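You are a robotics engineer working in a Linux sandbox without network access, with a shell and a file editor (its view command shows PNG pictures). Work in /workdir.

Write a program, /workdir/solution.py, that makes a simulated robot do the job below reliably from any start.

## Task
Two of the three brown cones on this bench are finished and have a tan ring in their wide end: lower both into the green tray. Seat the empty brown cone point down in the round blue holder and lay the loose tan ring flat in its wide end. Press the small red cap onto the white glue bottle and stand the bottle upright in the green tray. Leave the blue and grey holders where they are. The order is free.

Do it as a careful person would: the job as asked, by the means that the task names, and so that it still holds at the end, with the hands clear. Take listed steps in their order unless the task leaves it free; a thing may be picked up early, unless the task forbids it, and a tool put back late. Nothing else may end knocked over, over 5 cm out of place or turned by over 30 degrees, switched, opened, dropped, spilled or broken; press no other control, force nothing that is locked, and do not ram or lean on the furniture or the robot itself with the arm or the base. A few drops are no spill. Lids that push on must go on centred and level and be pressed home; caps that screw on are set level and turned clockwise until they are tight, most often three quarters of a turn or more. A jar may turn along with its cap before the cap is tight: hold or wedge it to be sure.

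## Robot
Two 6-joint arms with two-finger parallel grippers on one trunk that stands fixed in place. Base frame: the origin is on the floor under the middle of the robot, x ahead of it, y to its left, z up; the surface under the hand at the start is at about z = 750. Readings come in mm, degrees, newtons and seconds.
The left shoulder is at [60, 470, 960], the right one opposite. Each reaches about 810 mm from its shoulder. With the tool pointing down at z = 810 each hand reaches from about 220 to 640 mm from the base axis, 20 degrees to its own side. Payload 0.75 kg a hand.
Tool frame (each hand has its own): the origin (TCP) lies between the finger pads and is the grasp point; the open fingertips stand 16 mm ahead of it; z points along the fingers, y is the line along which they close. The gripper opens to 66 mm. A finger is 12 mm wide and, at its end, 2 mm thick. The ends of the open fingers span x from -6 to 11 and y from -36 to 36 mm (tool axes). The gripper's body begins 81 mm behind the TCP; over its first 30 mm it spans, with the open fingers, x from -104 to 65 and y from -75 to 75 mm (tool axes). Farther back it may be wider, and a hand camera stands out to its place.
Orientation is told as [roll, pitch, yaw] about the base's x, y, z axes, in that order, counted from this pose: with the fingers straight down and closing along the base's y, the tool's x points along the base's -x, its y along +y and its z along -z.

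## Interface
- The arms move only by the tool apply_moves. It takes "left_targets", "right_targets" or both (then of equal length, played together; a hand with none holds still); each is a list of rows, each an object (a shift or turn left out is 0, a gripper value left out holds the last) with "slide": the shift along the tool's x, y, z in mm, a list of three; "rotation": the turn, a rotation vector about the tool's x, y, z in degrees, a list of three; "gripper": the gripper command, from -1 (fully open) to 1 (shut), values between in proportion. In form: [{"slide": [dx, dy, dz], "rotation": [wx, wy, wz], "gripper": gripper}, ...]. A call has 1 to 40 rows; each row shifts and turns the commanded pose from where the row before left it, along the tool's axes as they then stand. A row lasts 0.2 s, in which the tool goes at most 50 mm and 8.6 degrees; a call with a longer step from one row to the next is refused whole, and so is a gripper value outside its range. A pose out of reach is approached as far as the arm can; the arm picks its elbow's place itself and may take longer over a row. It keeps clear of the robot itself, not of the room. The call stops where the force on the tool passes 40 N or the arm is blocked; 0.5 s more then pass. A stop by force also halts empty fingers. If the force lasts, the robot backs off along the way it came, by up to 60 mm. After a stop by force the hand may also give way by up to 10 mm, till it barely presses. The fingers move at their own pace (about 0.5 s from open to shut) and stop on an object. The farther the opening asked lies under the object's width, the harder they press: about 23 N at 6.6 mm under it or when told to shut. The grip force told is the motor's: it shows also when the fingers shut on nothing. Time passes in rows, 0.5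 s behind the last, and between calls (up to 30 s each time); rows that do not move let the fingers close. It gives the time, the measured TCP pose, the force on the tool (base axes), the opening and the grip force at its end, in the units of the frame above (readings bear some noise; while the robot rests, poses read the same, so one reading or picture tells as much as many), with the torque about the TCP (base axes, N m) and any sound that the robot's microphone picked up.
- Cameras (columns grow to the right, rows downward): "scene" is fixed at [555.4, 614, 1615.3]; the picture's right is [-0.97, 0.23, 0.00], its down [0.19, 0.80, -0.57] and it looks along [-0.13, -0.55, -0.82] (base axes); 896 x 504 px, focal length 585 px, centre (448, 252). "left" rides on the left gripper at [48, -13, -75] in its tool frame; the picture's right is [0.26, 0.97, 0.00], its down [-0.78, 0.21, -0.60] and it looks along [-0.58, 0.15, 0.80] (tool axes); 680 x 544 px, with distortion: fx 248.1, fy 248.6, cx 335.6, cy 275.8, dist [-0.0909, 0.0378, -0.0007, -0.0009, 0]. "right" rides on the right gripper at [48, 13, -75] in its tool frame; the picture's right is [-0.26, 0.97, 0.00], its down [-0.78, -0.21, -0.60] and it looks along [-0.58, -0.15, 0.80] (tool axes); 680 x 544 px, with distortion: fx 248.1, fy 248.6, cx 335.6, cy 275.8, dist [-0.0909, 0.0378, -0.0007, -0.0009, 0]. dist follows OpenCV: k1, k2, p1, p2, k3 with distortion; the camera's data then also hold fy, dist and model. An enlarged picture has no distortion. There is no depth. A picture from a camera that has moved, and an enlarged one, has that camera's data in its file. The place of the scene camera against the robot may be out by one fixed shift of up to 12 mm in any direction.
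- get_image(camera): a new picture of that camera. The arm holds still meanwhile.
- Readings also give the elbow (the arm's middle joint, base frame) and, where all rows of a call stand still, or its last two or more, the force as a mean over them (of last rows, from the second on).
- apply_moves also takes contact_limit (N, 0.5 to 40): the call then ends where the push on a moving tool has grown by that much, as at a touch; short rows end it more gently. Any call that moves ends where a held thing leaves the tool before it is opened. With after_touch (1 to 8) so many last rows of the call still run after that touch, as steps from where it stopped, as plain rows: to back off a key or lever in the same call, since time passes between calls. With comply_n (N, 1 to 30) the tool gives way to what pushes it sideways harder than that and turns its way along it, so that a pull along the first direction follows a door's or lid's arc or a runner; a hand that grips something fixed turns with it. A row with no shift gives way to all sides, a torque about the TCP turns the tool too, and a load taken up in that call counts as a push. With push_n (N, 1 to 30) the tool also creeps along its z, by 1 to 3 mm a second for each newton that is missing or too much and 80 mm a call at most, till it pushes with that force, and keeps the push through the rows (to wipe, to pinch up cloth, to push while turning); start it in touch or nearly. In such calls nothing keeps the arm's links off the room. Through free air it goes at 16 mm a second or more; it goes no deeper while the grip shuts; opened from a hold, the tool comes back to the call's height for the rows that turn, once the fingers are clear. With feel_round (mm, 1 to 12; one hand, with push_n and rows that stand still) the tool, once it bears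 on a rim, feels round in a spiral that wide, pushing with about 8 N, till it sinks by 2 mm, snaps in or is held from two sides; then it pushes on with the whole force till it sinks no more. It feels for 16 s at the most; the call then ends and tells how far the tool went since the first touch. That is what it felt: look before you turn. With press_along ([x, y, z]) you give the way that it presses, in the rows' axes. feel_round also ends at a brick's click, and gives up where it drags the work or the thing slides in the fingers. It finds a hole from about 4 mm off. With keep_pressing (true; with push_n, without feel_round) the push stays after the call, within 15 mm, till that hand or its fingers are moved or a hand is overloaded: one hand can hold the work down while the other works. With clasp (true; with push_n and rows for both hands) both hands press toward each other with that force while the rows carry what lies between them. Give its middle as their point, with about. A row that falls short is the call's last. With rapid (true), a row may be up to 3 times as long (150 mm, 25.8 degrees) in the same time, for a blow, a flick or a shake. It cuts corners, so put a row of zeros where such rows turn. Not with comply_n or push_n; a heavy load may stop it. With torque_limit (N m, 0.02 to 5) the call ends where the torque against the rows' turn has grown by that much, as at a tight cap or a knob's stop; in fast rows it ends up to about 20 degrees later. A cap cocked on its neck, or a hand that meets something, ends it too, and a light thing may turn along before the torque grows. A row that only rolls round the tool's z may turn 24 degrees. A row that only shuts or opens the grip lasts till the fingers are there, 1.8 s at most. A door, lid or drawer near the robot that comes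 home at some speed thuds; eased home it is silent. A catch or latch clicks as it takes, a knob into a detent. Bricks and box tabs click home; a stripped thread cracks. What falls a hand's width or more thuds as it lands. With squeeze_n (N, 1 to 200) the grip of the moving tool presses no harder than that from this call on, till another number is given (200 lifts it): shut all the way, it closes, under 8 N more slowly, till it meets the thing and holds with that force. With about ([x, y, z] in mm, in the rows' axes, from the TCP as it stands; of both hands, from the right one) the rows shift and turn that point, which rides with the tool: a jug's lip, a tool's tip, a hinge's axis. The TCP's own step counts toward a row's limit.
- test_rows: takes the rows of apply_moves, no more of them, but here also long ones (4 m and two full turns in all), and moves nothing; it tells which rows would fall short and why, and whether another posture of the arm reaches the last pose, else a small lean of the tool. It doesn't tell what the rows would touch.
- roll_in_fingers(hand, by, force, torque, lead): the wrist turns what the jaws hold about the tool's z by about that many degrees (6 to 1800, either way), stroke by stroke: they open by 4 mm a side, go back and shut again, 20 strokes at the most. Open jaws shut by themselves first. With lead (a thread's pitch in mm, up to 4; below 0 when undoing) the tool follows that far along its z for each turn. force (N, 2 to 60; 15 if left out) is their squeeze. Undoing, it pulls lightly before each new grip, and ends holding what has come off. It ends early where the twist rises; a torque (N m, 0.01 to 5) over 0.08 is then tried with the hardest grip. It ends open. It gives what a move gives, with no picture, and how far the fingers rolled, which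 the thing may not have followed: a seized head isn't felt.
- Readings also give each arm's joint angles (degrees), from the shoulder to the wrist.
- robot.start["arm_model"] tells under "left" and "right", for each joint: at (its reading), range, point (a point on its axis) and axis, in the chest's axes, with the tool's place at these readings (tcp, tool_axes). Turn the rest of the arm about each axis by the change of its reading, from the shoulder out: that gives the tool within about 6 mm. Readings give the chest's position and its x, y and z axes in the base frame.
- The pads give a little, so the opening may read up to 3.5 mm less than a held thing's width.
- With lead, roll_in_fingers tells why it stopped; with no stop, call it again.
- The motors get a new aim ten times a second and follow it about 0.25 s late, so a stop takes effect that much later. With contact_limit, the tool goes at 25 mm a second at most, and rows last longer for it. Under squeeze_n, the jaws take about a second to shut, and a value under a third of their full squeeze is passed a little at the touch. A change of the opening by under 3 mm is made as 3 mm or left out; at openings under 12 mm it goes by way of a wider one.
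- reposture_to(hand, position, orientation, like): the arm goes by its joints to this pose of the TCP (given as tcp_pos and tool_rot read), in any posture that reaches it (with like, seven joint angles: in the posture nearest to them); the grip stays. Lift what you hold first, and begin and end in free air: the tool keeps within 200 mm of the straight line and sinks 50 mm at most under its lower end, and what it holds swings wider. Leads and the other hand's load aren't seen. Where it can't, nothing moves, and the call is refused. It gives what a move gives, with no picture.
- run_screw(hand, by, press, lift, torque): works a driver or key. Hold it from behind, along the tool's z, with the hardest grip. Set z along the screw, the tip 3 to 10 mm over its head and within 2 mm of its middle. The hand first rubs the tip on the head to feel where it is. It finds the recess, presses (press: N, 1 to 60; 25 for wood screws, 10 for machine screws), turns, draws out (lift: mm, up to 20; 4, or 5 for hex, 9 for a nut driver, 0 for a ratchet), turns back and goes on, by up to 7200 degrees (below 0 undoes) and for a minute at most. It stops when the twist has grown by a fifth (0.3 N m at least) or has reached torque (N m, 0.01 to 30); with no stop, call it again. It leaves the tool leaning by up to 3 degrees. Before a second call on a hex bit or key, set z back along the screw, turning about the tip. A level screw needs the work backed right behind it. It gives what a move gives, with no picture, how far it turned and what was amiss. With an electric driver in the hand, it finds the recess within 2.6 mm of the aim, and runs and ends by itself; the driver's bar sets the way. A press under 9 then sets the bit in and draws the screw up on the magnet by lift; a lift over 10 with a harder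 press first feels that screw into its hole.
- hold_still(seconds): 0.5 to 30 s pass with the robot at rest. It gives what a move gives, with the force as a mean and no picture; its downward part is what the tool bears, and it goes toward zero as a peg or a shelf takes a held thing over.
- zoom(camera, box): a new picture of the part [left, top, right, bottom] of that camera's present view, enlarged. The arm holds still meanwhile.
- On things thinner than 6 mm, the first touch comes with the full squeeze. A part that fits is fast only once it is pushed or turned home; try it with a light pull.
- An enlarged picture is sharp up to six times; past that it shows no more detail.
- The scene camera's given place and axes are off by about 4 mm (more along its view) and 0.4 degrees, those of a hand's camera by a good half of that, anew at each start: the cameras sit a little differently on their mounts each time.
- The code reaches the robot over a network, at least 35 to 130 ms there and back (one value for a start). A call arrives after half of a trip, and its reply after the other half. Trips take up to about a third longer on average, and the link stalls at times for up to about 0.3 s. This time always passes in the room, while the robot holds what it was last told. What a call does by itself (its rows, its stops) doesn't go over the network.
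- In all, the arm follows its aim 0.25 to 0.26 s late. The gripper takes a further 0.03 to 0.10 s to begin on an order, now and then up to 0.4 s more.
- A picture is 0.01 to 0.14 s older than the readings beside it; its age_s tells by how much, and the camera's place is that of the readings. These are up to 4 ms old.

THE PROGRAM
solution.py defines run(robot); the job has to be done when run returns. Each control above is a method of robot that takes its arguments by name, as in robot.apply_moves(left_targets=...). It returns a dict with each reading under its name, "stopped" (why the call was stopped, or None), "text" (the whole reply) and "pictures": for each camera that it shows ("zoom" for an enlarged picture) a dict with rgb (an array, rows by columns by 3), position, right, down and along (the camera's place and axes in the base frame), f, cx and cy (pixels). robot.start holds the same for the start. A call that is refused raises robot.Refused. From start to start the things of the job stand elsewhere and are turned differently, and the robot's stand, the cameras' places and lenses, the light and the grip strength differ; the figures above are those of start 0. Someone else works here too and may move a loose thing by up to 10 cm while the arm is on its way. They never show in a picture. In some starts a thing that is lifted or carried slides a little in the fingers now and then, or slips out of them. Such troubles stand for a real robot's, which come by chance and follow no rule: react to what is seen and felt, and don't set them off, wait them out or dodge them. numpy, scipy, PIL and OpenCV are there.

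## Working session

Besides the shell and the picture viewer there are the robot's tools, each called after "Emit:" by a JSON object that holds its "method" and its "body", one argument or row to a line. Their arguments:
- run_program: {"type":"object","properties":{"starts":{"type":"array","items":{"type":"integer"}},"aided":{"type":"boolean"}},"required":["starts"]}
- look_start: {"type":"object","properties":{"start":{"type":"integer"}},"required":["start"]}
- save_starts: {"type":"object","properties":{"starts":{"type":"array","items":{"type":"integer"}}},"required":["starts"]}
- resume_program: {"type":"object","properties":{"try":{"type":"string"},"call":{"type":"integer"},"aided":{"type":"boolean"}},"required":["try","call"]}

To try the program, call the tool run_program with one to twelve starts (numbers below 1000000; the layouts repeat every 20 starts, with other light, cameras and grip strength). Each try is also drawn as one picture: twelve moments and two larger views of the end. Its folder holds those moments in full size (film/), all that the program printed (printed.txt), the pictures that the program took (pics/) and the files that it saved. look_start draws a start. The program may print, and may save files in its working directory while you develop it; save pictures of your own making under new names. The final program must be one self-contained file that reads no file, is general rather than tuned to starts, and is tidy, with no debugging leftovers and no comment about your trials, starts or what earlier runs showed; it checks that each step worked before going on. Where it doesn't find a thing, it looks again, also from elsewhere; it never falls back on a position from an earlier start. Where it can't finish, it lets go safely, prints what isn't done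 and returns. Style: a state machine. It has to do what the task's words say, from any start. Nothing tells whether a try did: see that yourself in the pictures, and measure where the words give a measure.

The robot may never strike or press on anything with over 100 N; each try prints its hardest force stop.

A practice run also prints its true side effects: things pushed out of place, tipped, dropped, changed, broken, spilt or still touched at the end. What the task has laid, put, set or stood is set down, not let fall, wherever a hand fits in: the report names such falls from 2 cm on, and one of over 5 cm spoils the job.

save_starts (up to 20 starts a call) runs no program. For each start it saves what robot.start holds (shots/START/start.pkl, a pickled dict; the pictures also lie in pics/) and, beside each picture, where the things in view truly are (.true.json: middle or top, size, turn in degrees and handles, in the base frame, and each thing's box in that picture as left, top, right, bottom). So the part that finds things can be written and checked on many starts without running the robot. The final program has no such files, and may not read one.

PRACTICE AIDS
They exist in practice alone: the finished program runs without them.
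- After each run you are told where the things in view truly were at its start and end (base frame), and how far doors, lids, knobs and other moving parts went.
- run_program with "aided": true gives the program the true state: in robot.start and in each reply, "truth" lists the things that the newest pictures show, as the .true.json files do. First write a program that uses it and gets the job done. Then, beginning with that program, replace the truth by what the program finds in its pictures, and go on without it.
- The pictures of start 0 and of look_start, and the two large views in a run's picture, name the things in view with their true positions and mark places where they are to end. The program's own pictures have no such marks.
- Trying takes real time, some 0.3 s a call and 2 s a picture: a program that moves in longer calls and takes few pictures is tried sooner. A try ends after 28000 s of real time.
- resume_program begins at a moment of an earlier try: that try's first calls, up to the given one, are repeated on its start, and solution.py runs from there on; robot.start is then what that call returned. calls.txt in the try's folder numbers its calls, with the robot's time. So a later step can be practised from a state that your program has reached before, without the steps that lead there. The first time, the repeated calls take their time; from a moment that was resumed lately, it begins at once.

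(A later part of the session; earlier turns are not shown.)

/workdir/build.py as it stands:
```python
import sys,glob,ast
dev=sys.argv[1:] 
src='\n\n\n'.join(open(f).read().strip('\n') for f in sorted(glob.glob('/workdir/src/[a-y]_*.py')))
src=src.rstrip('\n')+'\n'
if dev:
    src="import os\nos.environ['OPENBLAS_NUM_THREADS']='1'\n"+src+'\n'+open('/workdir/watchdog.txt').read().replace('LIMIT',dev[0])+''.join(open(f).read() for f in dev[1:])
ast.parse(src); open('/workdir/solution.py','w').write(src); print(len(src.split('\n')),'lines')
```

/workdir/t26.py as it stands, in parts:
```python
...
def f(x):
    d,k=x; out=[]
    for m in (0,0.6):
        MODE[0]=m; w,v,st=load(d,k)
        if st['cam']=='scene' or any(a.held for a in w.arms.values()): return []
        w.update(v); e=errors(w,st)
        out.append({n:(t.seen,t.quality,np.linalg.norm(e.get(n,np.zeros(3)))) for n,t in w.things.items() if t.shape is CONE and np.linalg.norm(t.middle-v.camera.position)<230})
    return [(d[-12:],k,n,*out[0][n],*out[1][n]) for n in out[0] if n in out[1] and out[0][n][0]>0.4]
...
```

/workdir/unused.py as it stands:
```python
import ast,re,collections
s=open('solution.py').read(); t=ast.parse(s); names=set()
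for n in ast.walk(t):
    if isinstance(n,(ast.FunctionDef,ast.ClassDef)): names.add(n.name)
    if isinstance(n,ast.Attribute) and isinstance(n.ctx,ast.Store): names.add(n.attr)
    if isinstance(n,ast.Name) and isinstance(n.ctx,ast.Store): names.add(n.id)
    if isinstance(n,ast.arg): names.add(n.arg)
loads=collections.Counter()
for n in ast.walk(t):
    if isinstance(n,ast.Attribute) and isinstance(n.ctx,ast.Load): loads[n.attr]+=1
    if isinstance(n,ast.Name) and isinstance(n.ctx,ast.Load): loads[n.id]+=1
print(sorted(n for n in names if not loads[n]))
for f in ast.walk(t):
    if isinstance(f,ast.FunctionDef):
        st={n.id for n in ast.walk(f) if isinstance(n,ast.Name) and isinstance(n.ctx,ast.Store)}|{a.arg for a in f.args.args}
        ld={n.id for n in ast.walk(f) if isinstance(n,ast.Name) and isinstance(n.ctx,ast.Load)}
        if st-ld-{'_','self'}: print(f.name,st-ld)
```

```bash
cd /workdir && for s in 1591 1583; do echo "--- $s"; grep -a "way \|TROUBLE\|put_back\|FAULT\|pop" runs/046_start$s/log.txt | tail -n +7 | cut -c1-110; done
```

```text
--- 1591
   way second cone right 13.5  [  5.  28. 124. -99. -68.  35.]
FAULT ('second cone', 'hemmed')
   way bottle left 3.1  [-44.  31.  75.   1.  58.  -7.]
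   way bottle left 2.7  [-37.  30.  80. -25.  47.  52.]
== put_back bottle call 137 t 247.1 real 368
   way second cone right 21.0 RIM [ 51.  34.  81. -27.  44. -21.]
   way second cone right 4.9 RIM [ 53.  35.  76. -35.  47.   8.]
   way bottle left 6.5  [ -56.   27.   99.   39.   79. -131.]
   way bottle left 4.0  [-58.  36.  79.  49.  58. -94.]
--- 1583
   way second cone right 15.8  [  2.  16. 157. -21. -59.   6.]
FAULT ('second cone', 'hemmed')
   way bottle right 1.0  [ 30.  20. 100.  -5.  33.  23.]
   way bottle right 0.1  [27. 35. 70.  7. 63.  1.]
== put_back bottle call 140 t 245.4 real 361
   way second cone right 22.0  [ 29.  47.  62. -13.  47. 109.]
   way second cone right 6.1  [31. 42. 64. -7. 68. 14.]
   way bottle right 3.5  [10. 25. 93.  6. 34.  4.]
   way bottle right 3.5  [21. 48. 49. 10. 54. -4.]
```

View /workdir/runs/046_start1583/film.png

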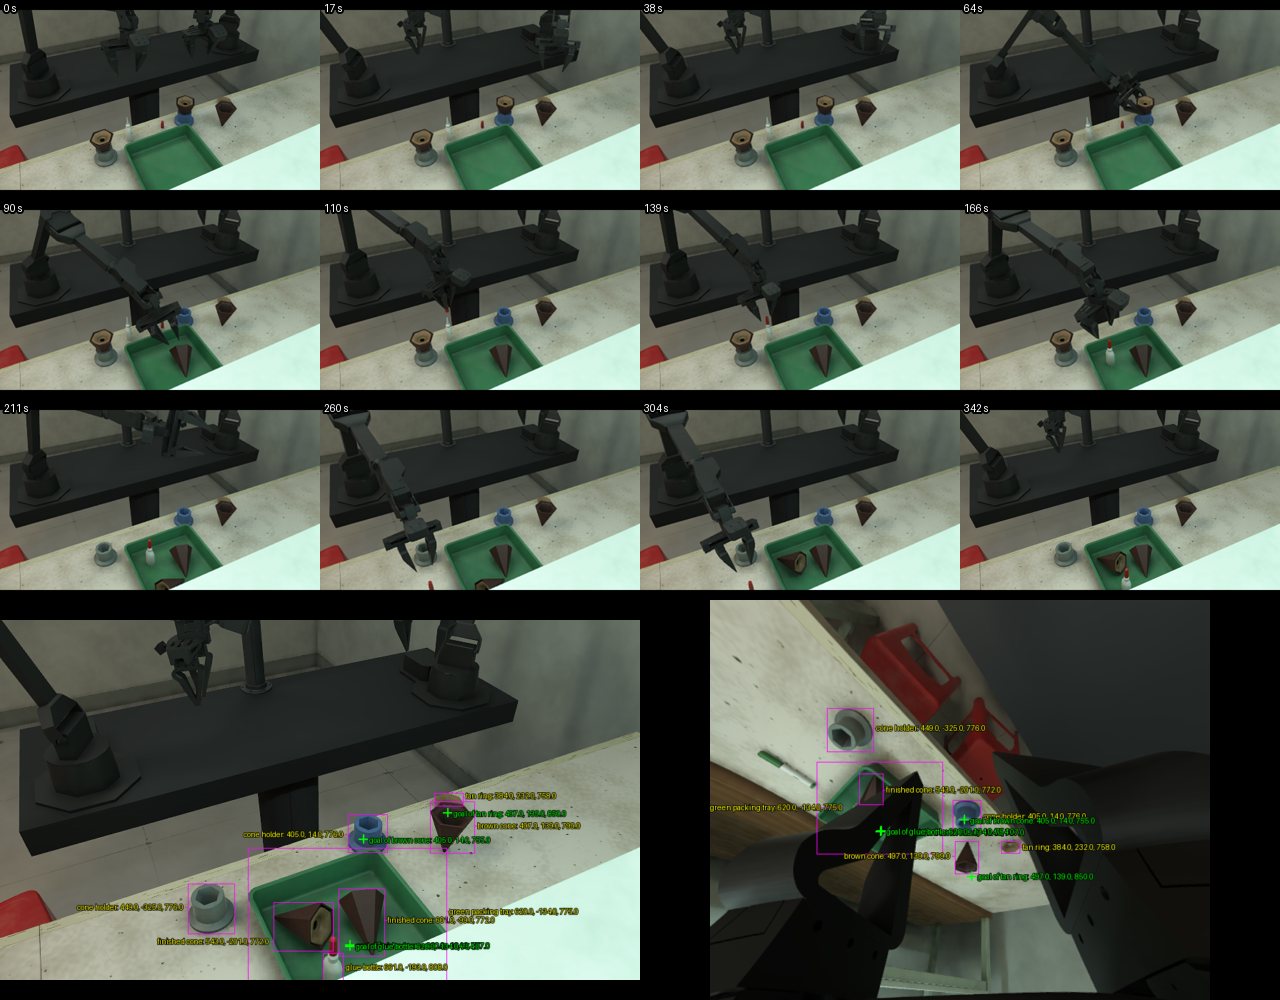

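```bash
cd /workdir && python build.py && awk 'length>120' solution.py; python unused.py; cp solution.py clean_v5.py; rm -rf src_v5; cp -r src src_v5; diff clean_v4.py clean_v5.py; grep -n "open(\|pickle\|truth\|os\.\|WATCHDOG" solution.py
```

```text
2085 lines
['_']
14a15
> import copy
1240a1242,1247
>     def without(self, names):
>         """The world as it would be without these things and what rides on them."""
>         world, gone = copy.copy(self), [self.things[name] for name in names]
>         world.things = {name: t for name, t in self.things.items() if t not in gone and t.carrier not in gone}
>         return world
> 
1550c1557
<     """The best way to lay the held thing down for a better grip by either arm, or None.
---
>     """The best way to set the held thing on the bench, if lying then for a better grip by either arm, or None.
1552c1559
<     It was lying at the pose lay and was taken from there with the tool at this pose.
---
>     It was resting at the pose lay and was taken from there with the tool at this pose.
1709c1716
<         undone += [f"the {name} fell into its place" for name in STEPS if self.done(name) and self.fell(name)]
---
>         undone += [f"the {name} fell into its place" for name in self.strays()]
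1730,1733c1737,1756
<     def fell(self, name):
<         """Whether a thing of its shape has fallen, and this one is nowhere that something was set down."""
<         thing = self.things[name]
<         return thing.shape in self.fallen and all(np.linalg.norm(thing.middle - spot) > 35 for spot in self.laid)
---
>     def strays(self):
>         """The things that may have fallen into their place: one of their shape fell, and none was set down there."""
>         return [name for name in STEPS if self.done(name) and self.things[name].shape in self.fallen
>                 and all(np.linalg.norm(self.things[name].middle - spot) > 35 for spot in self.laid)]
> 
>     def premature(self, name):
>         """Whether the step had better wait: the bottle for its cap, the tray's load for what has fallen in."""
>         crowds = STEPS[name] == "tray" and not self.done(name) and self.strays()
>         return crowds or name == "bottle" and not self.done("cap")
> 
>     def obstructions(self):
>         """The things that have to come out of the tray again before a stray can be taken."""
>         for name in self.strays():
>             stray, host = self.things[name], self.things[STEPS[name]]
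>             others = [other for other in STEPS if STEPS[other] == "tray" and other != name and self.done(other)
>                       and self.attempts[other] < MOST_ATTEMPTS / 2]
>             if others and not plan_transfer(self.world, stray, host):
>                 if plan_transfer(self.world.without(others), stray, host):
>                     return others
>         return []
1736,1737c1759,1760
<         """Whether the step can be begun as things stand. What fell into its place is set down anew."""
<         if not (self.known(name) and self.known(STEPS[name])) or self.done(name) and not self.fell(name):
---
>         """Whether the step can be begun as things stand."""
>         if not (self.known(name) and self.known(STEPS[name])) or self.attempts[name] >= MOST_ATTEMPTS:
1795a1819,1822
>     def in_the_way(self):
>         """Whether the held thing was taken from the tray while a stray still lies there."""
>         return self.strays() and self.world.in_tray(self.thing.at(self.origin[0]))
> 
1843,1844c1870,1871
<         """Takes the first step that can be done in comfort, else the least awkward one."""
<         options = []
---
>         """Takes the first step that can be done in comfort, else the least awkward one. Strays are set down anew."""
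>         options, again = [], self.strays() + self.obstructions()
1846c1873
<             if self.ready(name) and self.attempts[name] < MOST_ATTEMPTS:
---
>             if self.ready(name) and (name in again or not self.done(name)):
1849c1876
<                     cost = way.cost + (2 * LAST_RESORT if name == "bottle" and not self.done("cap") else 0)
---
>                     cost = way.cost + (2 * LAST_RESORT if self.premature(name) else 0)
1908a1936,1937
>         if self.in_the_way():
>             return self.put_back
1992c2021
<         """Sets the held thing down where it was taken; if it lay there, then where it can be taken better."""
---
>         """Sets the held thing down where it was taken; if it lay or was in the way there, on a better spot."""
1995c2024,2025
<         relay = plan_relay(self.world, arm, self.host, hold, rest, tool) if thing.at(rest).lying else None
---
>         elsewhere = thing.at(rest).lying or self.in_the_way()
>         relay = plan_relay(self.world, arm, self.host, hold, rest, tool) if elsewhere else None
2002a2033
>         self.laid.append(thing.middle)
```

Emit:
{"method": "run_program", "body": {
  "starts": [128,129,130,131,132,133,134,135,136,137,138,139]
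}}

```text
start 128: the program ran to its end; ended at 346 s after 202 calls; force stops 0; side effects: none; picture: runs/047_start128/film.png
truly, at the start (base frame, mm): finished cone middle [405.0, 85.0, 804.0], turned -90.0 degrees; green packing tray middle [620.0, -65.0, 775.0], turned -90.0 degrees; finished cone middle [450.0, -255.0, 804.0], turned -90.0 degrees; brown cone middle [620.0, 152.0, 799.0], turned 131.0 degrees; tan ring middle [496.0, 321.0, 758.0], turned 116.0 degrees; glue bottle middle [392.0, -78.0, 804.0], turned -3.0 degrees; green packing tray top [620.0, -65.0, 754.0], turned -90.0 degrees; cone holder middle [405.0, 85.0, 776.0], turned -90.0 degrees; glue bottle cap middle [400.0, 20.0, 767.0], turned -90.0 degrees; cone holder middle [450.0, -255.0, 776.0], turned -90.0 degrees
truly, at the end (base frame, mm): finished cone middle [557.0, -4.0, 772.0], turned 72.0 degrees; green packing tray middle [620.0, -65.0, 775.0], turned -90.0 degrees; finished cone middle [596.0, -88.0, 772.0], turned -177.0 degrees; brown cone middle [405.0, 83.0, 804.0], turned 89.0 degrees; blue cone holder top [405.0, 83.0, 755.0], turned -91.0 degrees; tan ring middle [405.0, 82.0, 846.0], turned 89.0 degrees; glue bottle middle [520.0, -145.0, 808.0], turned -3.0 degrees; green packing tray top [620.0, -65.0, 754.0], turned -90.0 degrees; cone holder middle [449.0, -256.0, 776.0], turned -90.0 degrees; cone holder middle [405.0, 83.0, 776.0], turned -91.0 degrees; glue bottle cap middle [520.0, -145.0, 849.0], turned -80.0 degrees
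truly, parts that move: drill quill slides from 0 (shut) to 46 (open) mm: -0 at the start, -0 to -0 on the way, -0 at the end; drill chuck turns from 0 (shut) to 360 (open) degrees: 0 at the start, 0 to 0 on the way, 0 at the end
The job is done.

start 129: the program ran to its end; ended at 473 s after 269 calls; force stops 0; side effects: none; picture: runs/047_start129/film.png
truly, at the start (base frame, mm): finished cone middle [405.0, 58.0, 804.0], turned -90.0 degrees; green packing tray middle [620.0, -92.0, 775.0], turned -90.0 degrees; finished cone middle [450.0, -282.0, 804.0], turned -90.0 degrees; brown cone middle [634.0, 95.0, 799.0], turned 172.0 degrees; blue cone holder top [405.0, 58.0, 755.0], turned -90.0 degrees; tan ring middle [515.0, 237.0, 758.0], turned 153.0 degrees; glue bottle middle [377.0, -29.0, 804.0], turned 74.0 degrees; green packing tray top [620.0, -92.0, 754.0], turned -90.0 degrees; cone holder middle [405.0, 58.0, 776.0], turned -90.0 degrees; glue bottle cap middle [400.0, -130.0, 767.0], turned -90.0 degrees; cone holder middle [450.0, -282.0, 776.0], turned -90.0 degrees
truly, at the end (base frame, mm): finished cone middle [631.0, -129.0, 772.0], turned -88.0 degrees; green packing tray middle [697.0, -119.0, 775.0], turned -90.0 degrees; finished cone middle [676.0, -156.0, 772.0], turned 169.0 degrees; brown cone middle [404.0, 58.0, 804.0], turned -150.0 degrees; blue cone holder top [404.0, 58.0, 755.0], turned -90.0 degrees; tan ring middle [405.0, 58.0, 845.0], turned 150.0 degrees; glue bottle middle [596.0, -79.0, 808.0], turned 34.0 degrees; green packing tray top [697.0, -119.0, 754.0], turned -90.0 degrees; cone holder middle [450.0, -283.0, 776.0], turned -90.0 degrees; cone holder middle [404.0, 58.0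, 776.0], turned -90.0 degrees
carry: the tray has moved
lower: something is in the way of the second cone
lower: the bottle has moved
carry: stopped: stopped in row 5 (right hand): the held thing left the tool; the commanded pose is now the measured one
The job is done.

start 130: the program ran to its end; ended at 326 s after 183 calls; force stops 0; side effects: none; picture: runs/047_start130/film.png
truly, at the start (base frame, mm): finished cone middle [355.0, 164.0, 804.0], turned -90.0 degrees; green packing tray middle [570.0, 14.0, 775.0], turned -90.0 degrees; finished cone middle [400.0, -176.0, 804.0], turned -90.0 degrees; brown cone middle [598.0, 223.0, 799.0], turned 106.0 degrees; blue cone holder top [355.0, 164.0, 755.0], turned -90.0 degrees; tan ring middle [425.0, 358.0, 758.0], turned 122.0 degrees; glue bottle middle [346.0, -66.0, 804.0], turned -72.0 degrees; green packing tray top [570.0, 14.0, 754.0], turned -90.0 degrees; cone holder middle [400.0, -176.0, 776.0], turned -90.0 degrees; glue bottle cap middle [350.0, 70.0, 767.0], turned -90.0 degrees; cone holder middle [355.0, 164.0, 776.0], turned -90.0 degrees
truly, at the end (base frame, mm): finished cone middle [550.0, 34.0, 772.0], turned 29.0 degrees; green packing tray middle [570.0, 14.0, 775.0], turned -90.0 degrees; finished cone middle [510.0, -28.0, 772.0], turned 149.0 degrees; brown cone middle [355.0, 164.0, 804.0], turned 30.0 degrees; blue cone holder top [355.0, 164.0, 755.0], turned -90.0 degrees; tan ring middle [355.0, 164.0, 845.0], turned 90.0 degrees; glue bottle middle [578.0, -21.0, 764.0], turned -11.0 degrees; green packing tray top [570.0, 14.0, 754.0], turned -90.0 degrees; cone holder middle [355.0, 164.0, 776.0], turned -90.0 degrees; cone holder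 middle [400.0, -176.0, 776.0], turned -90.0 degrees
Not done: the bottle does not stand in the tray

start 131: the program ran to its end; ended at 315 s after 181 calls; force stops 0; side effects: none; picture: runs/047_start131/film.png
truly, at the start (base frame, mm): finished cone middle [355.0, 147.0, 804.0], turned -90.0 degrees; green packing tray middle [570.0, -3.0, 775.0], turned -90.0 degrees; finished cone middle [400.0, -193.0, 804.0], turned -90.0 degrees; brown cone middle [543.0, 250.0, 799.0], turned -45.0 degrees; blue cone holder top [355.0, 147.0, 755.0], turned -90.0 degrees; tan ring middle [460.0, 373.0, 758.0], turned -15.0 degrees; glue bottle middle [329.0, -59.0, 804.0], turned -147.0 degrees; green packing tray top [570.0, -3.0, 754.0], turned -90.0 degrees; cone holder middle [400.0, -193.0, 776.0], turned -90.0 degrees; glue bottle cap middle [350.0, 70.0, 767.0], turned -90.0 degrees; cone holder middle [355.0, 147.0, 776.0], turned -90.0 degrees; marker pen middle [650.0, -253.0, 759.0], turned -90.0 degrees
truly, at the end (base frame, mm): finished cone middle [547.0, 14.0, 772.0], turned 26.0 degrees; green packing tray middle [570.0, -3.0, 775.0], turned -90.0 degrees; finished cone middle [506.0, -43.0, 772.0], turned 150.0 degrees; brown cone middle [355.0, 146.0, 804.0], turned -90.0 degrees; blue cone holder top [355.0, 146.0, 755.0], turned -90.0 degrees; tan ring middle [354.0, 146.0, 845.0], turned -30.0 degrees; glue bottle middle [611.0, -83.0, 808.0], turned 159.0 degrees; green packing tray top [570.0, -3.0, 754.0], turned -90.0 degrees; cone holder middle [355.0, 146.0, 776.0], turned -90.0 degrees; cone holder middle [399.0, -193.0, 776.0], turned -90.0 degrees
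truly, parts that move: drill chuck turns from 0 (shut) to 360 (open) degrees: 0 at the start, 0 to 0 on the way, 0 at the end
The job is done.

start 132: the program ran to its end; ended at 359 s after 185 calls; force stops 0; side effects: none; picture: runs/047_start132/film.png
truly, at the start (base frame, mm): finished cone middle [355.0, 168.0, 804.0], turned -90.0 degrees; green packing tray middle [570.0, 18.0, 775.0], turned -90.0 degrees; finished cone middle [400.0, -172.0, 804.0], turned -90.0 degrees; brown cone middle [635.0, 237.0, 799.0], turned 94.0 degrees; blue cone holder top [355.0, 168.0, 755.0], turned -90.0 degrees; tan ring middle [349.0, 270.0, 758.0], turned 103.0 degrees; glue bottle middle [341.0, -2.0, 804.0], turned -112.0 degrees; green packing tray top [570.0, 18.0, 754.0], turned -90.0 degrees; glue bottle cap middle [350.0, 70.0, 767.0], turned -90.0 degrees; cone holder middle [400.0, -172.0, 776.0], turned -90.0 degrees; cone holder middle [355.0, 168.0, 776.0], turned -90.0 degrees; marker pen middle [650.0, -232.0, 759.0], turned -90.0 degrees
truly, at the end (base frame, mm): finished cone middle [547.0, 41.0, 772.0], turned 149.0 degrees; green packing tray middle [570.0, 18.0, 775.0], turned -90.0 degrees; finished cone middle [503.0, -24.0, 772.0], turned 152.0 degrees; brown cone middle [355.0, 167.0, 804.0], turned -30.0 degrees; blue cone holder top [355.0, 167.0, 755.0], turned -90.0 degrees; tan ring middle [355.0, 167.0, 845.0], turned -30.0 degrees; glue bottle middle [469.0, 99.0, 808.0], turned 179.0 degrees; green packing tray top [570.0, 18.0, 754.0], turned -90.0 degrees; cone holder middle [355.0, 167.0, 776.0], turned -90.0 degrees; cone holder middle [398.0, -173.0, 776.0], turned -89.0 degrees; glue bottle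 cap middle [469.0, 99.0, 849.0], turned -107.0 degrees
truly, parts that move: drill quill slides from 0 (shut) to 46 (open) mm: -0 at the start, -0 to -0 on the way, -0 at the end; drill chuck turns from 0 (shut) to 360 (open) degrees: 0 at the start, 0 to 0 on the way, 0 at the end
The job is done.

start 133: the program ran to its end; ended at 364 s after 201 calls; force stops 0; side effects: none; picture: runs/047_start133/film.png
truly, at the start (base frame, mm): finished cone middle [405.0, -9.0, 804.0], turned -90.0 degrees; green packing tray middle [667.0, -147.0, 775.0], turned -86.0 degrees; finished cone middle [450.0, -349.0, 804.0], turned -90.0 degrees; brown cone middle [525.0, 48.0, 799.0], turned 14.0 degrees; blue cone holder top [405.0, -9.0, 755.0], turned -90.0 degrees; tan ring middle [390.0, 196.0, 758.0], turned 135.0 degrees; glue bottle middle [425.0, -248.0, 804.0], turned 137.0 degrees; green packing tray top [667.0, -147.0, 754.0], turned -86.0 degrees; cone holder middle [405.0, -9.0, 776.0], turned -90.0 degrees; glue bottle cap middle [400.0, -80.0, 767.0], turned -90.0 degrees; cone holder middle [450.0, -349.0, 776.0], turned -90.0 degrees
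truly, at the end (base frame, mm): finished cone middle [641.0, -112.0, 772.0], turned 50.0 degrees; green packing tray middle [667.0, -147.0, 775.0], turned -86.0 degrees; finished cone middle [649.0, -188.0, 772.0], turned 171.0 degrees; brown cone middle [405.0, -9.0, 804.0], turned -30.0 degrees; blue cone holder top [405.0, -9.0, 755.0], turned -90.0 degrees; tan ring middle [405.0, -9.0, 845.0], turned -30.0 degrees; glue bottle middle [568.0, -173.0, 808.0], turned 29.0 degrees; green packing tray top [667.0, -147.0, 754.0], turned -86.0 degrees; cone holder middle [449.0, -349.0, 776.0], turned -90.0 degrees; cone holder middle [405.0, -9.0, 776.0], turned -90.0 degrees; glue bottle cap middle [568.0, -173.0, 849.0], turned 142.0 degrees
The job is done.

start 134: the program ran to its end; ended at 333 s after 192 calls; force stops 0; side effects: none; picture: runs/047_start134/film.png
truly, at the start (base frame, mm): finished cone middle [355.0, 167.0, 804.0], turned -90.0 degrees; green packing tray middle [570.0, 17.0, 775.0], turned -90.0 degrees; finished cone middle [400.0, -173.0, 804.0], turned -90.0 degrees; brown cone middle [541.0, 254.0, 799.0], turned -177.0 degrees; blue cone holder top [355.0, 167.0, 755.0], turned -90.0 degrees; tan ring middle [327.0, 286.0, 758.0], turned -162.0 degrees; glue bottle middle [332.0, 17.0, 804.0], turned 33.0 degrees; green packing tray top [570.0, 17.0, 754.0], turned -90.0 degrees; cone holder middle [400.0, -173.0, 776.0], turned -90.0 degrees; glue bottle cap middle [350.0, 70.0, 767.0], turned -90.0 degrees; cone holder middle [355.0, 167.0, 776.0], turned -90.0 degrees
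truly, at the end (base frame, mm): finished cone middle [549.0, 40.0, 772.0], turned 28.0 degrees; green packing tray middle [570.0, 17.0, 775.0], turned -90.0 degrees; finished cone middle [511.0, -25.0, 772.0], turned 150.0 degrees; brown cone middle [354.0, 166.0, 804.0], turned 150.0 degrees; blue cone holder top [354.0, 166.0, 755.0], turned -90.0 degrees; tan ring middle [354.0, 166.0, 845.0], turned 90.0 degrees; glue bottle middle [470.0, 99.0, 808.0], turned 9.0 degrees; green packing tray top [570.0, 17.0, 754.0], turned -90.0 degrees; cone holder middle [354.0, 166.0, 776.0], turned -90.0 degrees; cone holder middle [400.0, -173.0, 776.0], turned -90.0 degrees; glue bottle cap middle [470.0, 99.0, 849.0], turned -85.0 degrees
truly, parts that move: drill quill slides from 0 (shut) to 46 (open) mm: -0 at the start, -0 to -0 on the way, -0 at the end; drill chuck turns from 0 (shut) to 360 (open) degrees: 0 at the start, 0 to 0 on the way, 0 at the end
The job is done.

start 135: the program ran to its end; ended at 326 s after 196 calls; force stops 0; side effects: none; picture: runs/047_start135/film.png
truly, at the start (base frame, mm): finished cone middle [405.0, 49.0, 804.0], turned -90.0 degrees; green packing tray middle [620.0, -101.0, 775.0], turned -90.0 degrees; finished cone middle [450.0, -291.0, 804.0], turned -90.0 degrees; brown cone middle [561.0, 96.0, 799.0], turned -24.0 degrees; blue cone holder top [405.0, 49.0, 755.0], turned -90.0 degrees; tan ring middle [523.0, 227.0, 758.0], turned -167.0 degrees; glue bottle middle [393.0, -68.0, 804.0], turned 17.0 degrees; green packing tray top [620.0, -101.0, 754.0], turned -90.0 degrees; cone holder middle [405.0, 49.0, 776.0], turned -90.0 degrees; glue bottle cap middle [400.0, -130.0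, 767.0], turned -90.0 degrees; cone holder middle [450.0, -291.0, 776.0], turned -90.0 degrees; marker pen middle [700.0, -351.0, 759.0], turned -90.0 degrees
truly, at the end (base frame, mm): finished cone middle [597.0, -66.0, 772.0], turned 45.0 degrees; green packing tray middle [620.0, -101.0, 775.0], turned -90.0 degrees; finished cone middle [600.0, -144.0, 772.0], turned -180.0 degrees; brown cone middle [405.0, 49.0, 804.0], turned -90.0 degrees; blue cone holder top [405.0, 49.0, 755.0], turned -90.0 degrees; tan ring middle [405.0, 48.0, 845.0], turned -150.0 degrees; glue bottle middle [520.0, -181.0, 808.0], turned 13.0 degrees; green packing tray top [620.0, -101.0, 754.0], turned -90.0 degrees; cone holder middle [449.0, -291.0, 776.0], turned -90.0 degrees; glue bottle cap middle [520.0, -181.0, 849.0], turned -107.0 degrees; cone holder middle [405.0, 49.0, 776.0], turned -90.0 degrees
lower: the second cone has slid in the fingers
The job is done.

start 136: the program ran to its end; ended at 376 s after 212 calls; force stops 0; side effects: none; picture: runs/047_start136/film.png
truly, at the start (base frame, mm): finished cone middle [405.0, 48.0, 804.0], turned -90.0 degrees; green packing tray middle [620.0, -102.0, 775.0], turned -90.0 degrees; finished cone middle [450.0, -292.0, 804.0], turned -90.0 degrees; brown cone middle [589.0, 148.0, 799.0], turned 6.0 degrees; blue cone holder top [405.0, 48.0, 755.0], turned -90.0 degrees; tan ring middle [461.0, 285.0, 758.0], turned -58.0 degrees; glue bottle middle [406.0, -200.0, 804.0], turned -148.0 degrees; green packing tray top [620.0, -102.0, 754.0], turned -90.0 degrees; cone holder middle [405.0, 48.0, 776.0], turned -90.0 degrees; glue bottle cap middle [400.0, -130.0, 767.0], turned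 -90.0 degrees; cone holder middle [450.0, -292.0, 776.0], turned -90.0 degrees
truly, at the end (base frame, mm): finished cone middle [630.0, -77.0, 772.0], turned 76.0 degrees; green packing tray middle [614.0, -102.0, 775.0], turned -90.0 degrees; finished cone middle [548.0, -153.0, 772.0], turned 35.0 degrees; brown cone middle [405.0, 47.0, 804.0], turned -30.0 degrees; blue cone holder top [405.0, 47.0, 755.0], turned -90.0 degrees; tan ring middle [405.0, 46.0, 845.0], turned -30.0 degrees; glue bottle middle [515.0, -41.0, 808.0], turned 101.0 degrees; green packing tray top [614.0, -102.0, 754.0], turned -90.0 degrees; cone holder middle [450.0, -292.0, 776.0], turned -90.0 degrees; cone holder middle [405.0, 47.0, 776.0], turned -90.0 degrees; glue bottle cap middle [515.0, -41.0, 849.0], turned -115.0 degrees
carry: stopped: stopped in row 22 (right hand): the held thing left the tool; the commanded pose is now the measured one
The job is done.

start 137: the program ran to its end; ended at 321 s after 180 calls; force stops 0; side effects: none; picture: runs/047_start137/film.png
truly, at the start (base frame, mm): finished cone middle [355.0, 166.0, 804.0], turned -90.0 degrees; green packing tray middle [570.0, 16.0, 775.0], turned -90.0 degrees; finished cone middle [400.0, -174.0, 804.0], turned -90.0 degrees; brown cone middle [630.0, 207.0, 799.0], turned -105.0 degrees; blue cone holder top [355.0, 166.0, 755.0], turned -90.0 degrees; tan ring middle [518.0, 274.0, 758.0], turned 171.0 degrees; glue bottle middle [362.0, -62.0, 804.0], turned 133.0 degrees; green packing tray top [570.0, 16.0, 754.0], turned -90.0 degrees; glue bottle cap middle [350.0, 70.0, 767.0], turned -90.0 degrees; cone holder middle [355.0, 166.0, 776.0], turned -90.0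 degrees; cone holder middle [400.0, -174.0, 776.0], turned -90.0 degrees
truly, at the end (base frame, mm): finished cone middle [548.0, 34.0, 772.0], turned 27.0 degrees; green packing tray middle [570.0, 16.0, 775.0], turned -90.0 degrees; finished cone middle [510.0, -24.0, 772.0], turned 148.0 degrees; brown cone middle [355.0, 165.0, 804.0], turned -150.0 degrees; blue cone holder top [355.0, 165.0, 755.0], turned -90.0 degrees; tan ring middle [355.0, 165.0, 845.0], turned 150.0 degrees; glue bottle middle [609.0, -63.0, 808.0], turned -147.0 degrees; green packing tray top [570.0, 16.0, 754.0], turned -90.0 degrees; cone holder middle [355.0, 165.0, 776.0], turned -90.0 degrees; cone holder middle [399.0, -174.0, 776.0], turned -90.0 degrees
The job is done.

start 138: the program ran to its end; ended at 316 s after 185 calls; force stops 0; side effects: none; picture: runs/047_start138/film.png
truly, at the start (base frame, mm): finished cone middle [374.0, 50.0, 804.0], turned -90.0 degrees; green packing tray middle [589.0, -100.0, 775.0], turned -90.0 degrees; finished cone middle [419.0, -290.0, 804.0], turned -90.0 degrees; brown cone middle [525.0, 157.0, 799.0], turned -128.0 degrees; blue cone holder top [374.0, 50.0, 755.0], turned -90.0 degrees; tan ring middle [416.0, 296.0, 758.0], turned 102.0 degrees; glue bottle middle [378.0, -125.0, 804.0], turned 121.0 degrees; green packing tray top [589.0, -100.0, 754.0], turned -90.0 degrees; glue bottle cap middle [400.0, -180.0, 767.0], turned -90.0 degrees; cone holder middle [419.0, -290.0, 776.0], turned -90.0 degrees; cone holder middle [374.0, 50.0, 776.0], turned -90.0 degrees; marker pen middle [669.0, -350.0, 759.0], turned -90.0 degrees
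truly, at the end (base frame, mm): finished cone middle [565.0, -65.0, 772.0], turned 45.0 degrees; green packing tray middle [589.0, -100.0, 775.0], turned -90.0 degrees; finished cone middle [566.0, -144.0, 772.0], turned 180.0 degrees; brown cone middle [374.0, 49.0, 804.0], turned 150.0 degrees; blue cone holder top [374.0, 49.0, 755.0], turned -90.0 degrees; tan ring middle [374.0, 48.0, 845.0], turned 90.0 degrees; glue bottle middle [489.0, -121.0, 808.0], turned 115.0 degrees; green packing tray top [589.0, -100.0, 754.0], turned -90.0 degrees; cone holder middle [418.0, -290.0, 776.0], turned -90.0 degrees; cone holder middle [374.0, 49.0, 776.0], turned -90.0 degrees; glue bottle cap middle [489.0, -121.0, 849.0], turned -88.0 degrees
The job is done.

start 139: the program ran to its end; ended at 370 s after 209 calls; force stops 0; side effects: none; picture: runs/047_start139/film.png
truly, at the start (base frame, mm): finished cone middle [405.0, 65.0, 804.0], turned -90.0 degrees; green packing tray middle [620.0, -85.0, 775.0], turned -90.0 degrees; finished cone middle [450.0, -275.0, 804.0], turned -90.0 degrees; brown cone middle [674.0, 119.0, 799.0], turned -122.0 degrees; blue cone holder top [405.0, 65.0, 755.0], turned -90.0 degrees; tan ring middle [509.0, 225.0, 758.0], turned -170.0 degrees; glue bottle middle [380.0, -59.0, 804.0], turned -46.0 degrees; green packing tray top [620.0, -85.0, 754.0], turned -90.0 degrees; glue bottle cap middle [400.0, -130.0, 767.0], turned -90.0 degrees; cone holder middle [405.0, 65.0, 776.0], turned -90.0 degrees; cone holder middle [450.0, -275.0, 776.0], turned -90.0 degrees
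truly, at the end (base frame, mm): finished cone middle [596.0, -49.0, 772.0], turned 46.0 degrees; green packing tray middle [620.0, -85.0, 775.0], turned -90.0 degrees; finished cone middle [600.0, -129.0, 772.0], turned -179.0 degrees; brown cone middle [404.0, 63.0, 804.0], turned 150.0 degrees; blue cone holder top [404.0, 62.0, 755.0], turned -91.0 degrees; tan ring middle [404.0, 62.0, 845.0], turned -150.0 degrees; glue bottle middle [520.0, -104.0, 808.0], turned -73.0 degrees; green packing tray top [620.0, -85.0, 754.0], turned -90.0 degrees; cone holder middle [450.0, -275.0, 776.0], turned -90.0 degrees; cone holder middle [404.0, 62.0, 776.0], turned -91.0 degrees; glue bottle cap middle [520.0, -104.0, 849.0], turned -116.0 degrees
The job is done.
```

View /workdir/runs/047_start130/film.png

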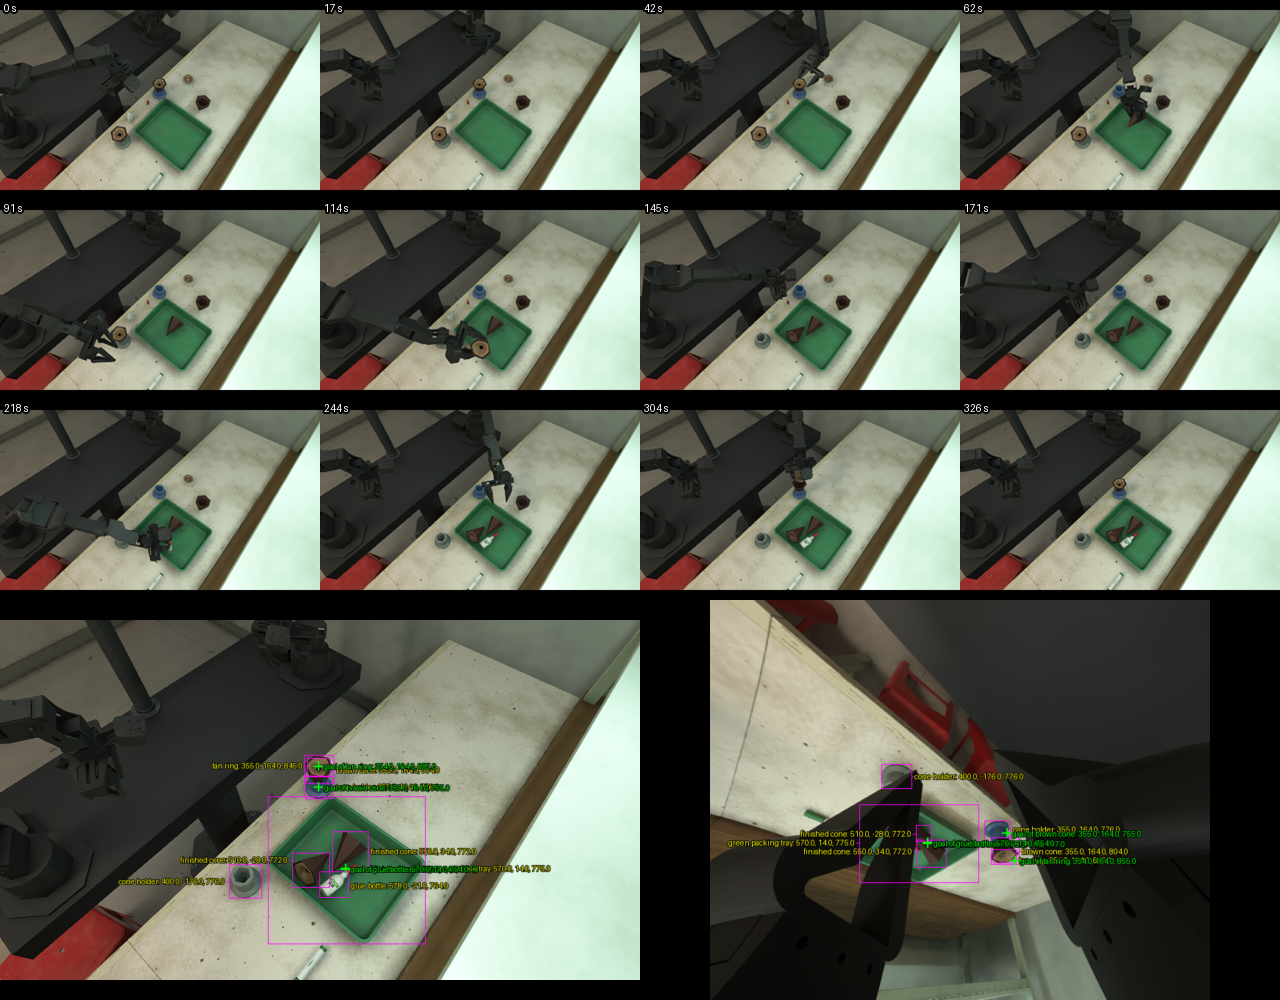

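```bash
cd /workdir; grep -n "image\|zoom\|gripper" runs/047_start130/calls.txt | cut -c1-130 | tail -75 | head -60; python - <<'E'
import glob
print([f.split('/')[-1] for f in sorted(glob.glob('/workdir/runs/047_start130/pics/*.png'))])
E
```

```text
5:5 11.2 s get_image
7:7 17.0 s get_image
10:10 24.5 s get_image
16:16 39.7 s get_image
18:18 42.1 s get_image
20:20 44.4 s get_image
23:23 48.6 s get_image
24:24 48.9 s zoom
28:28 61.7 s get_image
29:29 62.0 s zoom
32:32 66.1 s get_image
33:33 66.4 s zoom
37:37 72.6 s get_image
44:44 96.2 s get_image
47:47 100.5 s get_image
49:49 103.0 s get_image
52:52 107.5 s get_image
53:53 107.8 s zoom
57:57 120.6 s get_image
58:58 120.9 s zoom
62:62 126.7 s get_image
63:63 127.0 s zoom
68:68 134.9 s get_image
72:72 148.0 s get_image
74:74 150.3 s get_image
77:77 154.0 s get_image
80:80 157.6 s get_image
81:81 157.9 s zoom
83:83 162.1 s get_image
87:87 167.6 s get_image
88:88 167.8 s zoom
100:100 185.8 s get_image
103:103 193.7 s get_image
105:105 196.5 s get_image
109:109 202.1 s get_image
112:112 205.6 s get_image
113:113 206.0 s zoom
115:115 214.0 s get_image
116:116 214.4 s zoom
119:119 218.4 s get_image
120:120 218.7 s zoom
124:124 225.0 s get_image
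125:125 226.1 s zoom
127:127 231.2 s get_image
128:128 235.5 s zoom
130:130 239.5 s get_image
135:135 249.0 s get_image
138:138 252.9 s get_image
141:141 256.8 s get_image
144:144 261.0 s get_image
145:145 261.2 s zoom
147:147 267.8 s get_image
150:150 271.7 s get_image
154:154 278.9 s get_image
159:159 291.8 s get_image
161:161 293.9 s get_image
163:163 296.0 s get_image
166:166 299.5 s get_image
167:167 299.7 s zoom
169:169 303.9 s get_image
['000_left.png', '000_right.png', '000_scene.png', '006_scene.png', '009_left.png', '013_right.png', '021_left.png', '024_left.png', '026_left.png', '030_left.png', '031_zoom.png', '037_left.png', '038_zoom.png', '041_left.png', '042_zoom.png', '047_left.png', '058_right.png', '061_right.png', '064_right.png', '067_right.png', '068_zoom.png', '074_right.png', '075_zoom.png', '079_right.png', '080_zoom.png', '087_right.png', '092_right.png', '094_right.png', '098_right.png', '101_right.png', '102_zoom.png', '104_right.png', '109_right.png', '110_zoom.png', '124_right.png', '128_right.png', '130_right.png', '134_right.png', '138_right.png', '139_zoom.png', '141_right.png', '142_zoom.png', '146_right.png', '147_zoom.png', '151_right.png', '152_zoom.png', '155_scene.png', '156_zoom.png', '158_left.png', '164_left.png', '167_left.png', '171_left.png', '174_left.png', '175_zoom.png', '177_left.png', '181_left.png', '185_left.png', '191_left.png', '193_left.png', '195_left.png', '198_left.png', '199_zoom.png', '202_left.png', '205_left.png', '210_left.png', '212_left.png', '215_left.png', '217_scene.png']
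```

```bash
cd /workdir && sed -n 103,126p runs/047_start130/calls.txt | cut -c1-150; python - <<'E'
import cv2,numpy as np
d='/workdir/runs/047_start130/pics/'
def im(n):
    a=cv2.imread(d+n+'.png'); a=(255*(a/255.)**0.7).astype(np.uint8); a=cv2.resize(a,(520,int(520*a.shape[0]/a.shape[1]))); o=np.zeros((416,520,3),np.uint8); o[:a.shape[0]]=a[:416]; cv2.putText(o,n,(5,20),0,0.7,(0,255,255),2); return o
cv2.imwrite('/workdir/m130.png',np.vstack([np.hstack([im(n) for n in r]) for r in (['134_right','138_right','141_right'],['146_right','147_zoom','151_right'])]))
E
```

```text
103 193.7 s get_image
104 196.4 s apply_moves
105 196.5 s get_image
106 198.8 s apply_moves
107 200.4 s apply_moves
108 202.0 s apply_moves
109 202.1 s get_image
110 203.4 s apply_moves
111 205.6 s apply_moves
112 205.6 s get_image
113 206.0 s zoom
114 214.0 s apply_moves
115 214.0 s get_image
116 214.4 s zoom
117 216.1 s apply_moves
118 218.3 s apply_moves
119 218.4 s get_image
120 218.7 s zoom
121 220.7 s apply_moves
122 221.8 s apply_moves
123 224.9 s apply_moves
124 225.0 s get_image
125 226.1 s zoom
126 231.1 s apply_moves
```

View /workdir/m130.png

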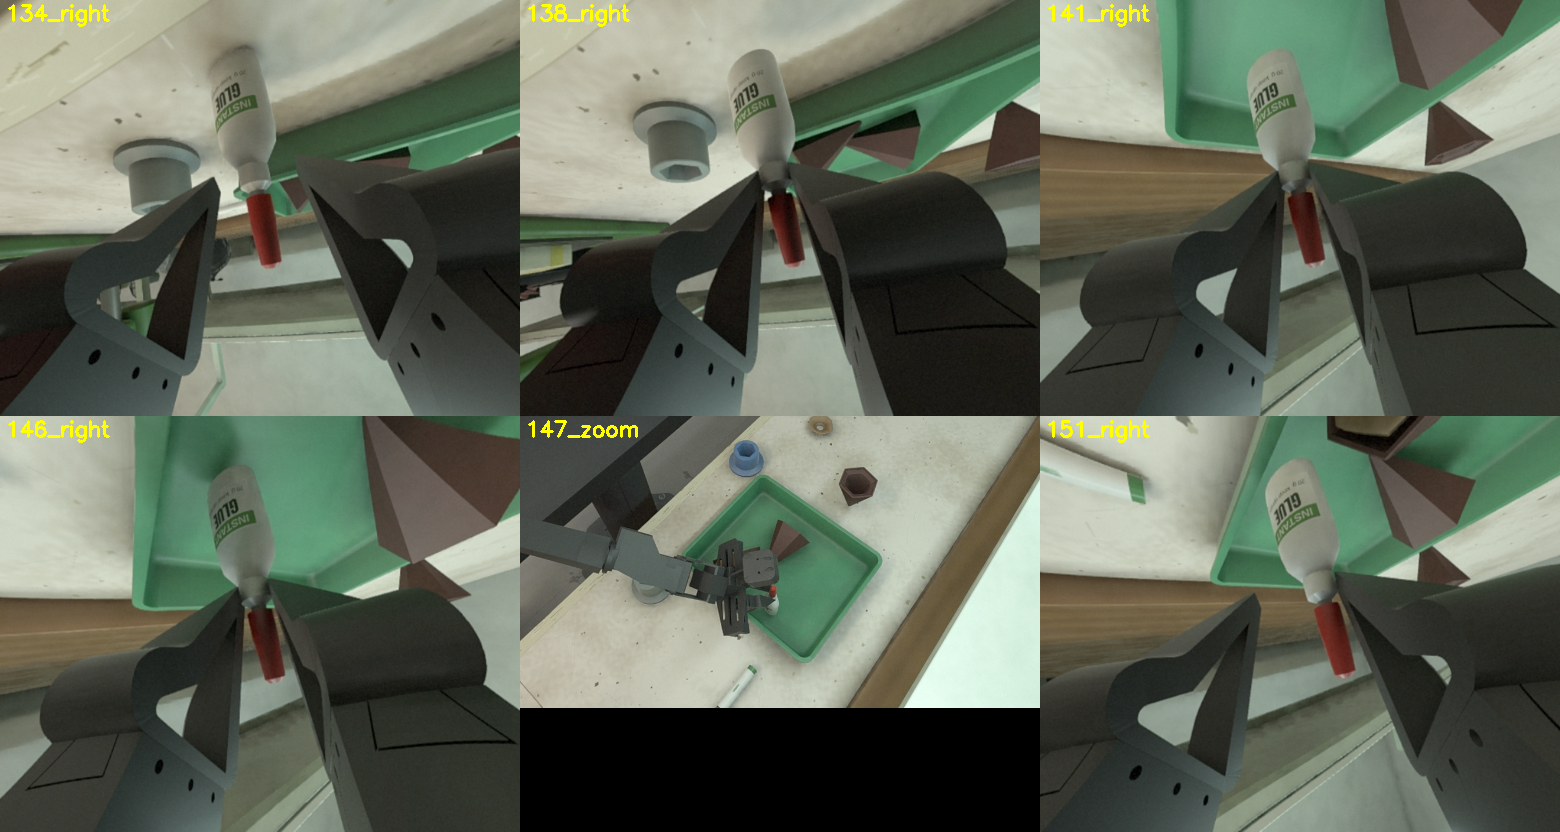

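```bash
cd /workdir && cat > solution.py <<'E'
import numpy as np
def run(robot):
    def tell(tag, r=None):
        p = robot.get_image(camera="right")
        b = [x for x in p.get("truth", []) if "bottle" in x["name"]]
        print(tag, r and (r["right_tcp_pos"], r["right_opening"], r["right_gripper_force"], r["right_force"]), [(x["name"], x["centre"], x.get("tilt")) for x in b])
        if r: print("   ", [l for l in r["text"].split("\n") if not l.startswith(("t:", "left", "right", "chest"))])
    def mv(rows): return robot.apply_moves(right_targets=rows)
    g = 1 - 2 * 42 / 66
    tell("start", robot.start)
    tell("open", mv([{"gripper": g}, {}]))
    tell("wait", robot.hold_still(seconds=2))
    tell("back30", mv([{"slide": [0, 0, -10]}] * 3 + [{}]))
    tell("shut", mv([{"gripper": 1}, {}]))
    tell("fwd", mv([{"slide": [0, 0, 10]}] * 3 + [{}]))
    tell("open", mv([{"gripper": g}, {}]))
    tell("back30", mv([{"slide": [0, 0, -10]}] * 3 + [{}]))
E
python - <<'E'
import cv2,numpy as np,glob
def im(f,t):
    a=cv2.imread(f); a=(255*(a/255.)**0.7).astype(np.uint8); s=min(520/a.shape[1],416/a.shape[0]); a=cv2.resize(a,None,fx=s,fy=s); o=np.zeros((416,520,3),np.uint8); o[:a.shape[0],:a.shape[1]]=a[:416,:520]; cv2.putText(o,t,(5,20),0,0.7,(0,255,255),2); return o
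R='/workdir/runs/047_start'
ims=[im(R+'130/pics/152_zoom.png','130 152'),im(R+'130/pics/156_zoom.png','130 156')]
for s in (129,131,137,136):
    fs=sorted(f for f in glob.glob(R+f'{s}/pics/*.png') if 'left' in f or 'right' in f); ims.append(im(fs[-2],f'{s} '+fs[-2].split('/')[-1]))
cv2.imwrite('/workdir/m130.png',np.vstack([np.hstack(ims[:3]),np.hstack(ims[3:])]))
E
```

```text
(no output)
```

Emit:
{"method": "resume_program", "body": {
  "try": "047_start130",
  "call": 121,
  "aided": true
}}

```text
start 130: the program ran to its end; ended at 232 s after 15 calls; force stops 0; side effects: glue tipped; picture: runs/048_start130/film.png
truly, at the start (base frame, mm): finished cone middle [355.0, 164.0, 804.0], turned -90.0 degrees; green packing tray middle [570.0, 14.0, 775.0], turned -90.0 degrees; finished cone middle [400.0, -176.0, 804.0], turned -90.0 degrees; brown cone middle [598.0, 223.0, 799.0], turned 106.0 degrees; blue cone holder top [355.0, 164.0, 755.0], turned -90.0 degrees; tan ring middle [425.0, 358.0, 758.0], turned 122.0 degrees; glue bottle middle [346.0, -66.0, 804.0], turned -72.0 degrees; green packing tray top [570.0, 14.0, 754.0], turned -90.0 degrees; cone holder middle [400.0, -176.0, 776.0], turned -90.0 degrees; glue bottle cap middle [350.0, 70.0, 767.0], turned -90.0 degrees; cone holder middle [355.0, 164.0, 776.0], turned -90.0 degrees
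truly, at the end (base frame, mm): finished cone middle [550.0, 34.0, 772.0], turned 29.0 degrees; green packing tray middle [570.0, 14.0, 775.0], turned -90.0 degrees; finished cone middle [510.0, -28.0, 772.0], turned 149.0 degrees; brown cone middle [598.0, 223.0, 799.0], turned 106.0 degrees; tan ring middle [425.0, 358.0, 758.0], turned 122.0 degrees; glue bottle middle [630.0, 1.0, 764.0], turned -29.0 degrees; green packing tray top [570.0, 14.0, 754.0], turned -90.0 degrees; glue bottle cap middle [650.0, 37.0, 764.0], turned -28.0 degrees; marker pen middle [650.0, -236.0, 759.0], turned -90.0 degrees; cone holder middle [400.0, -176.0, 776.0], turned -90.0 degrees; cone holder middle [354.0, 165.0, 776.0], turned -90.0 degrees
truly, parts that move: drill chuck turns from 0 (shut) to 360 (open) degrees: 0 at the start, 0 to 0 on the way, 0 at the end
start ([599.9, -63.8, 829.2], 14.5, 33.1, [-4.2, -2.2, -1.4]) [('glue bottle', [609.0, -67.0, 808.0], 0), ('glue bottle cap', [609.0, -67.0, 849.0], 0)]
    []
open ([599.7, -63.7, 829.2], 41.5, 0.1, [-4.7, -2.6, -2.4]) [('glue bottle', [600.0, -58.0, 809.0], 2), ('glue bottle cap', [599.0, -57.0, 850.0], 2)]
    []
wait ([599.8, -63.6, 829.7], 41.5, 0.1, [-3.8, -1.1, -2.0]) [('glue bottle', [600.0, -58.0, 810.0], 2), ('glue bottle cap', [600.0, -57.0, 850.0], 2)]
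    []
back30 ([583.5, -78.1, 837.0], 41.5, 0.2, [19.6, 12.9, -6.6]) [('glue bottle', [600.0, -60.0, 808.0], 0), ('glue bottle cap', [600.0, -60.0, 849.0], 0)]
    []
shut ([584.2, -78.7, 837.3], 0.0, 24.3, [20.6, 11.9, -7.1]) [('glue bottle', [600.0, -60.0, 808.0], 0), ('glue bottle cap', [600.0, -60.0, 849.0], 0)]
    []
fwd ([602.3, -64.5, 840.6], 0.0, 24.2, [-19.2, -13.6, 1.8]) [('glue bottle', [601.0, -59.0, 808.0], 1), ('glue bottle cap', [601.0, -58.0, 849.0], 1)]
    []
open ([601.7, -63.3, 840.8], 42.1, 0.0, [-18.7, -10.9, 2.1]) [('glue bottle', [603.0, -45.0, 808.0], 16), ('glue bottle cap', [605.0, -34.0, 848.0], 16)]
    []
back30 ([583.8, -77.3, 836.0], 42.1, 0.1, [20.1, 13.0, -6.6]) [('glue bottle', [630.0, 1.0, 764.0], 91), ('glue bottle cap', [650.0, 37.0, 764.0], 91)]
    []
```

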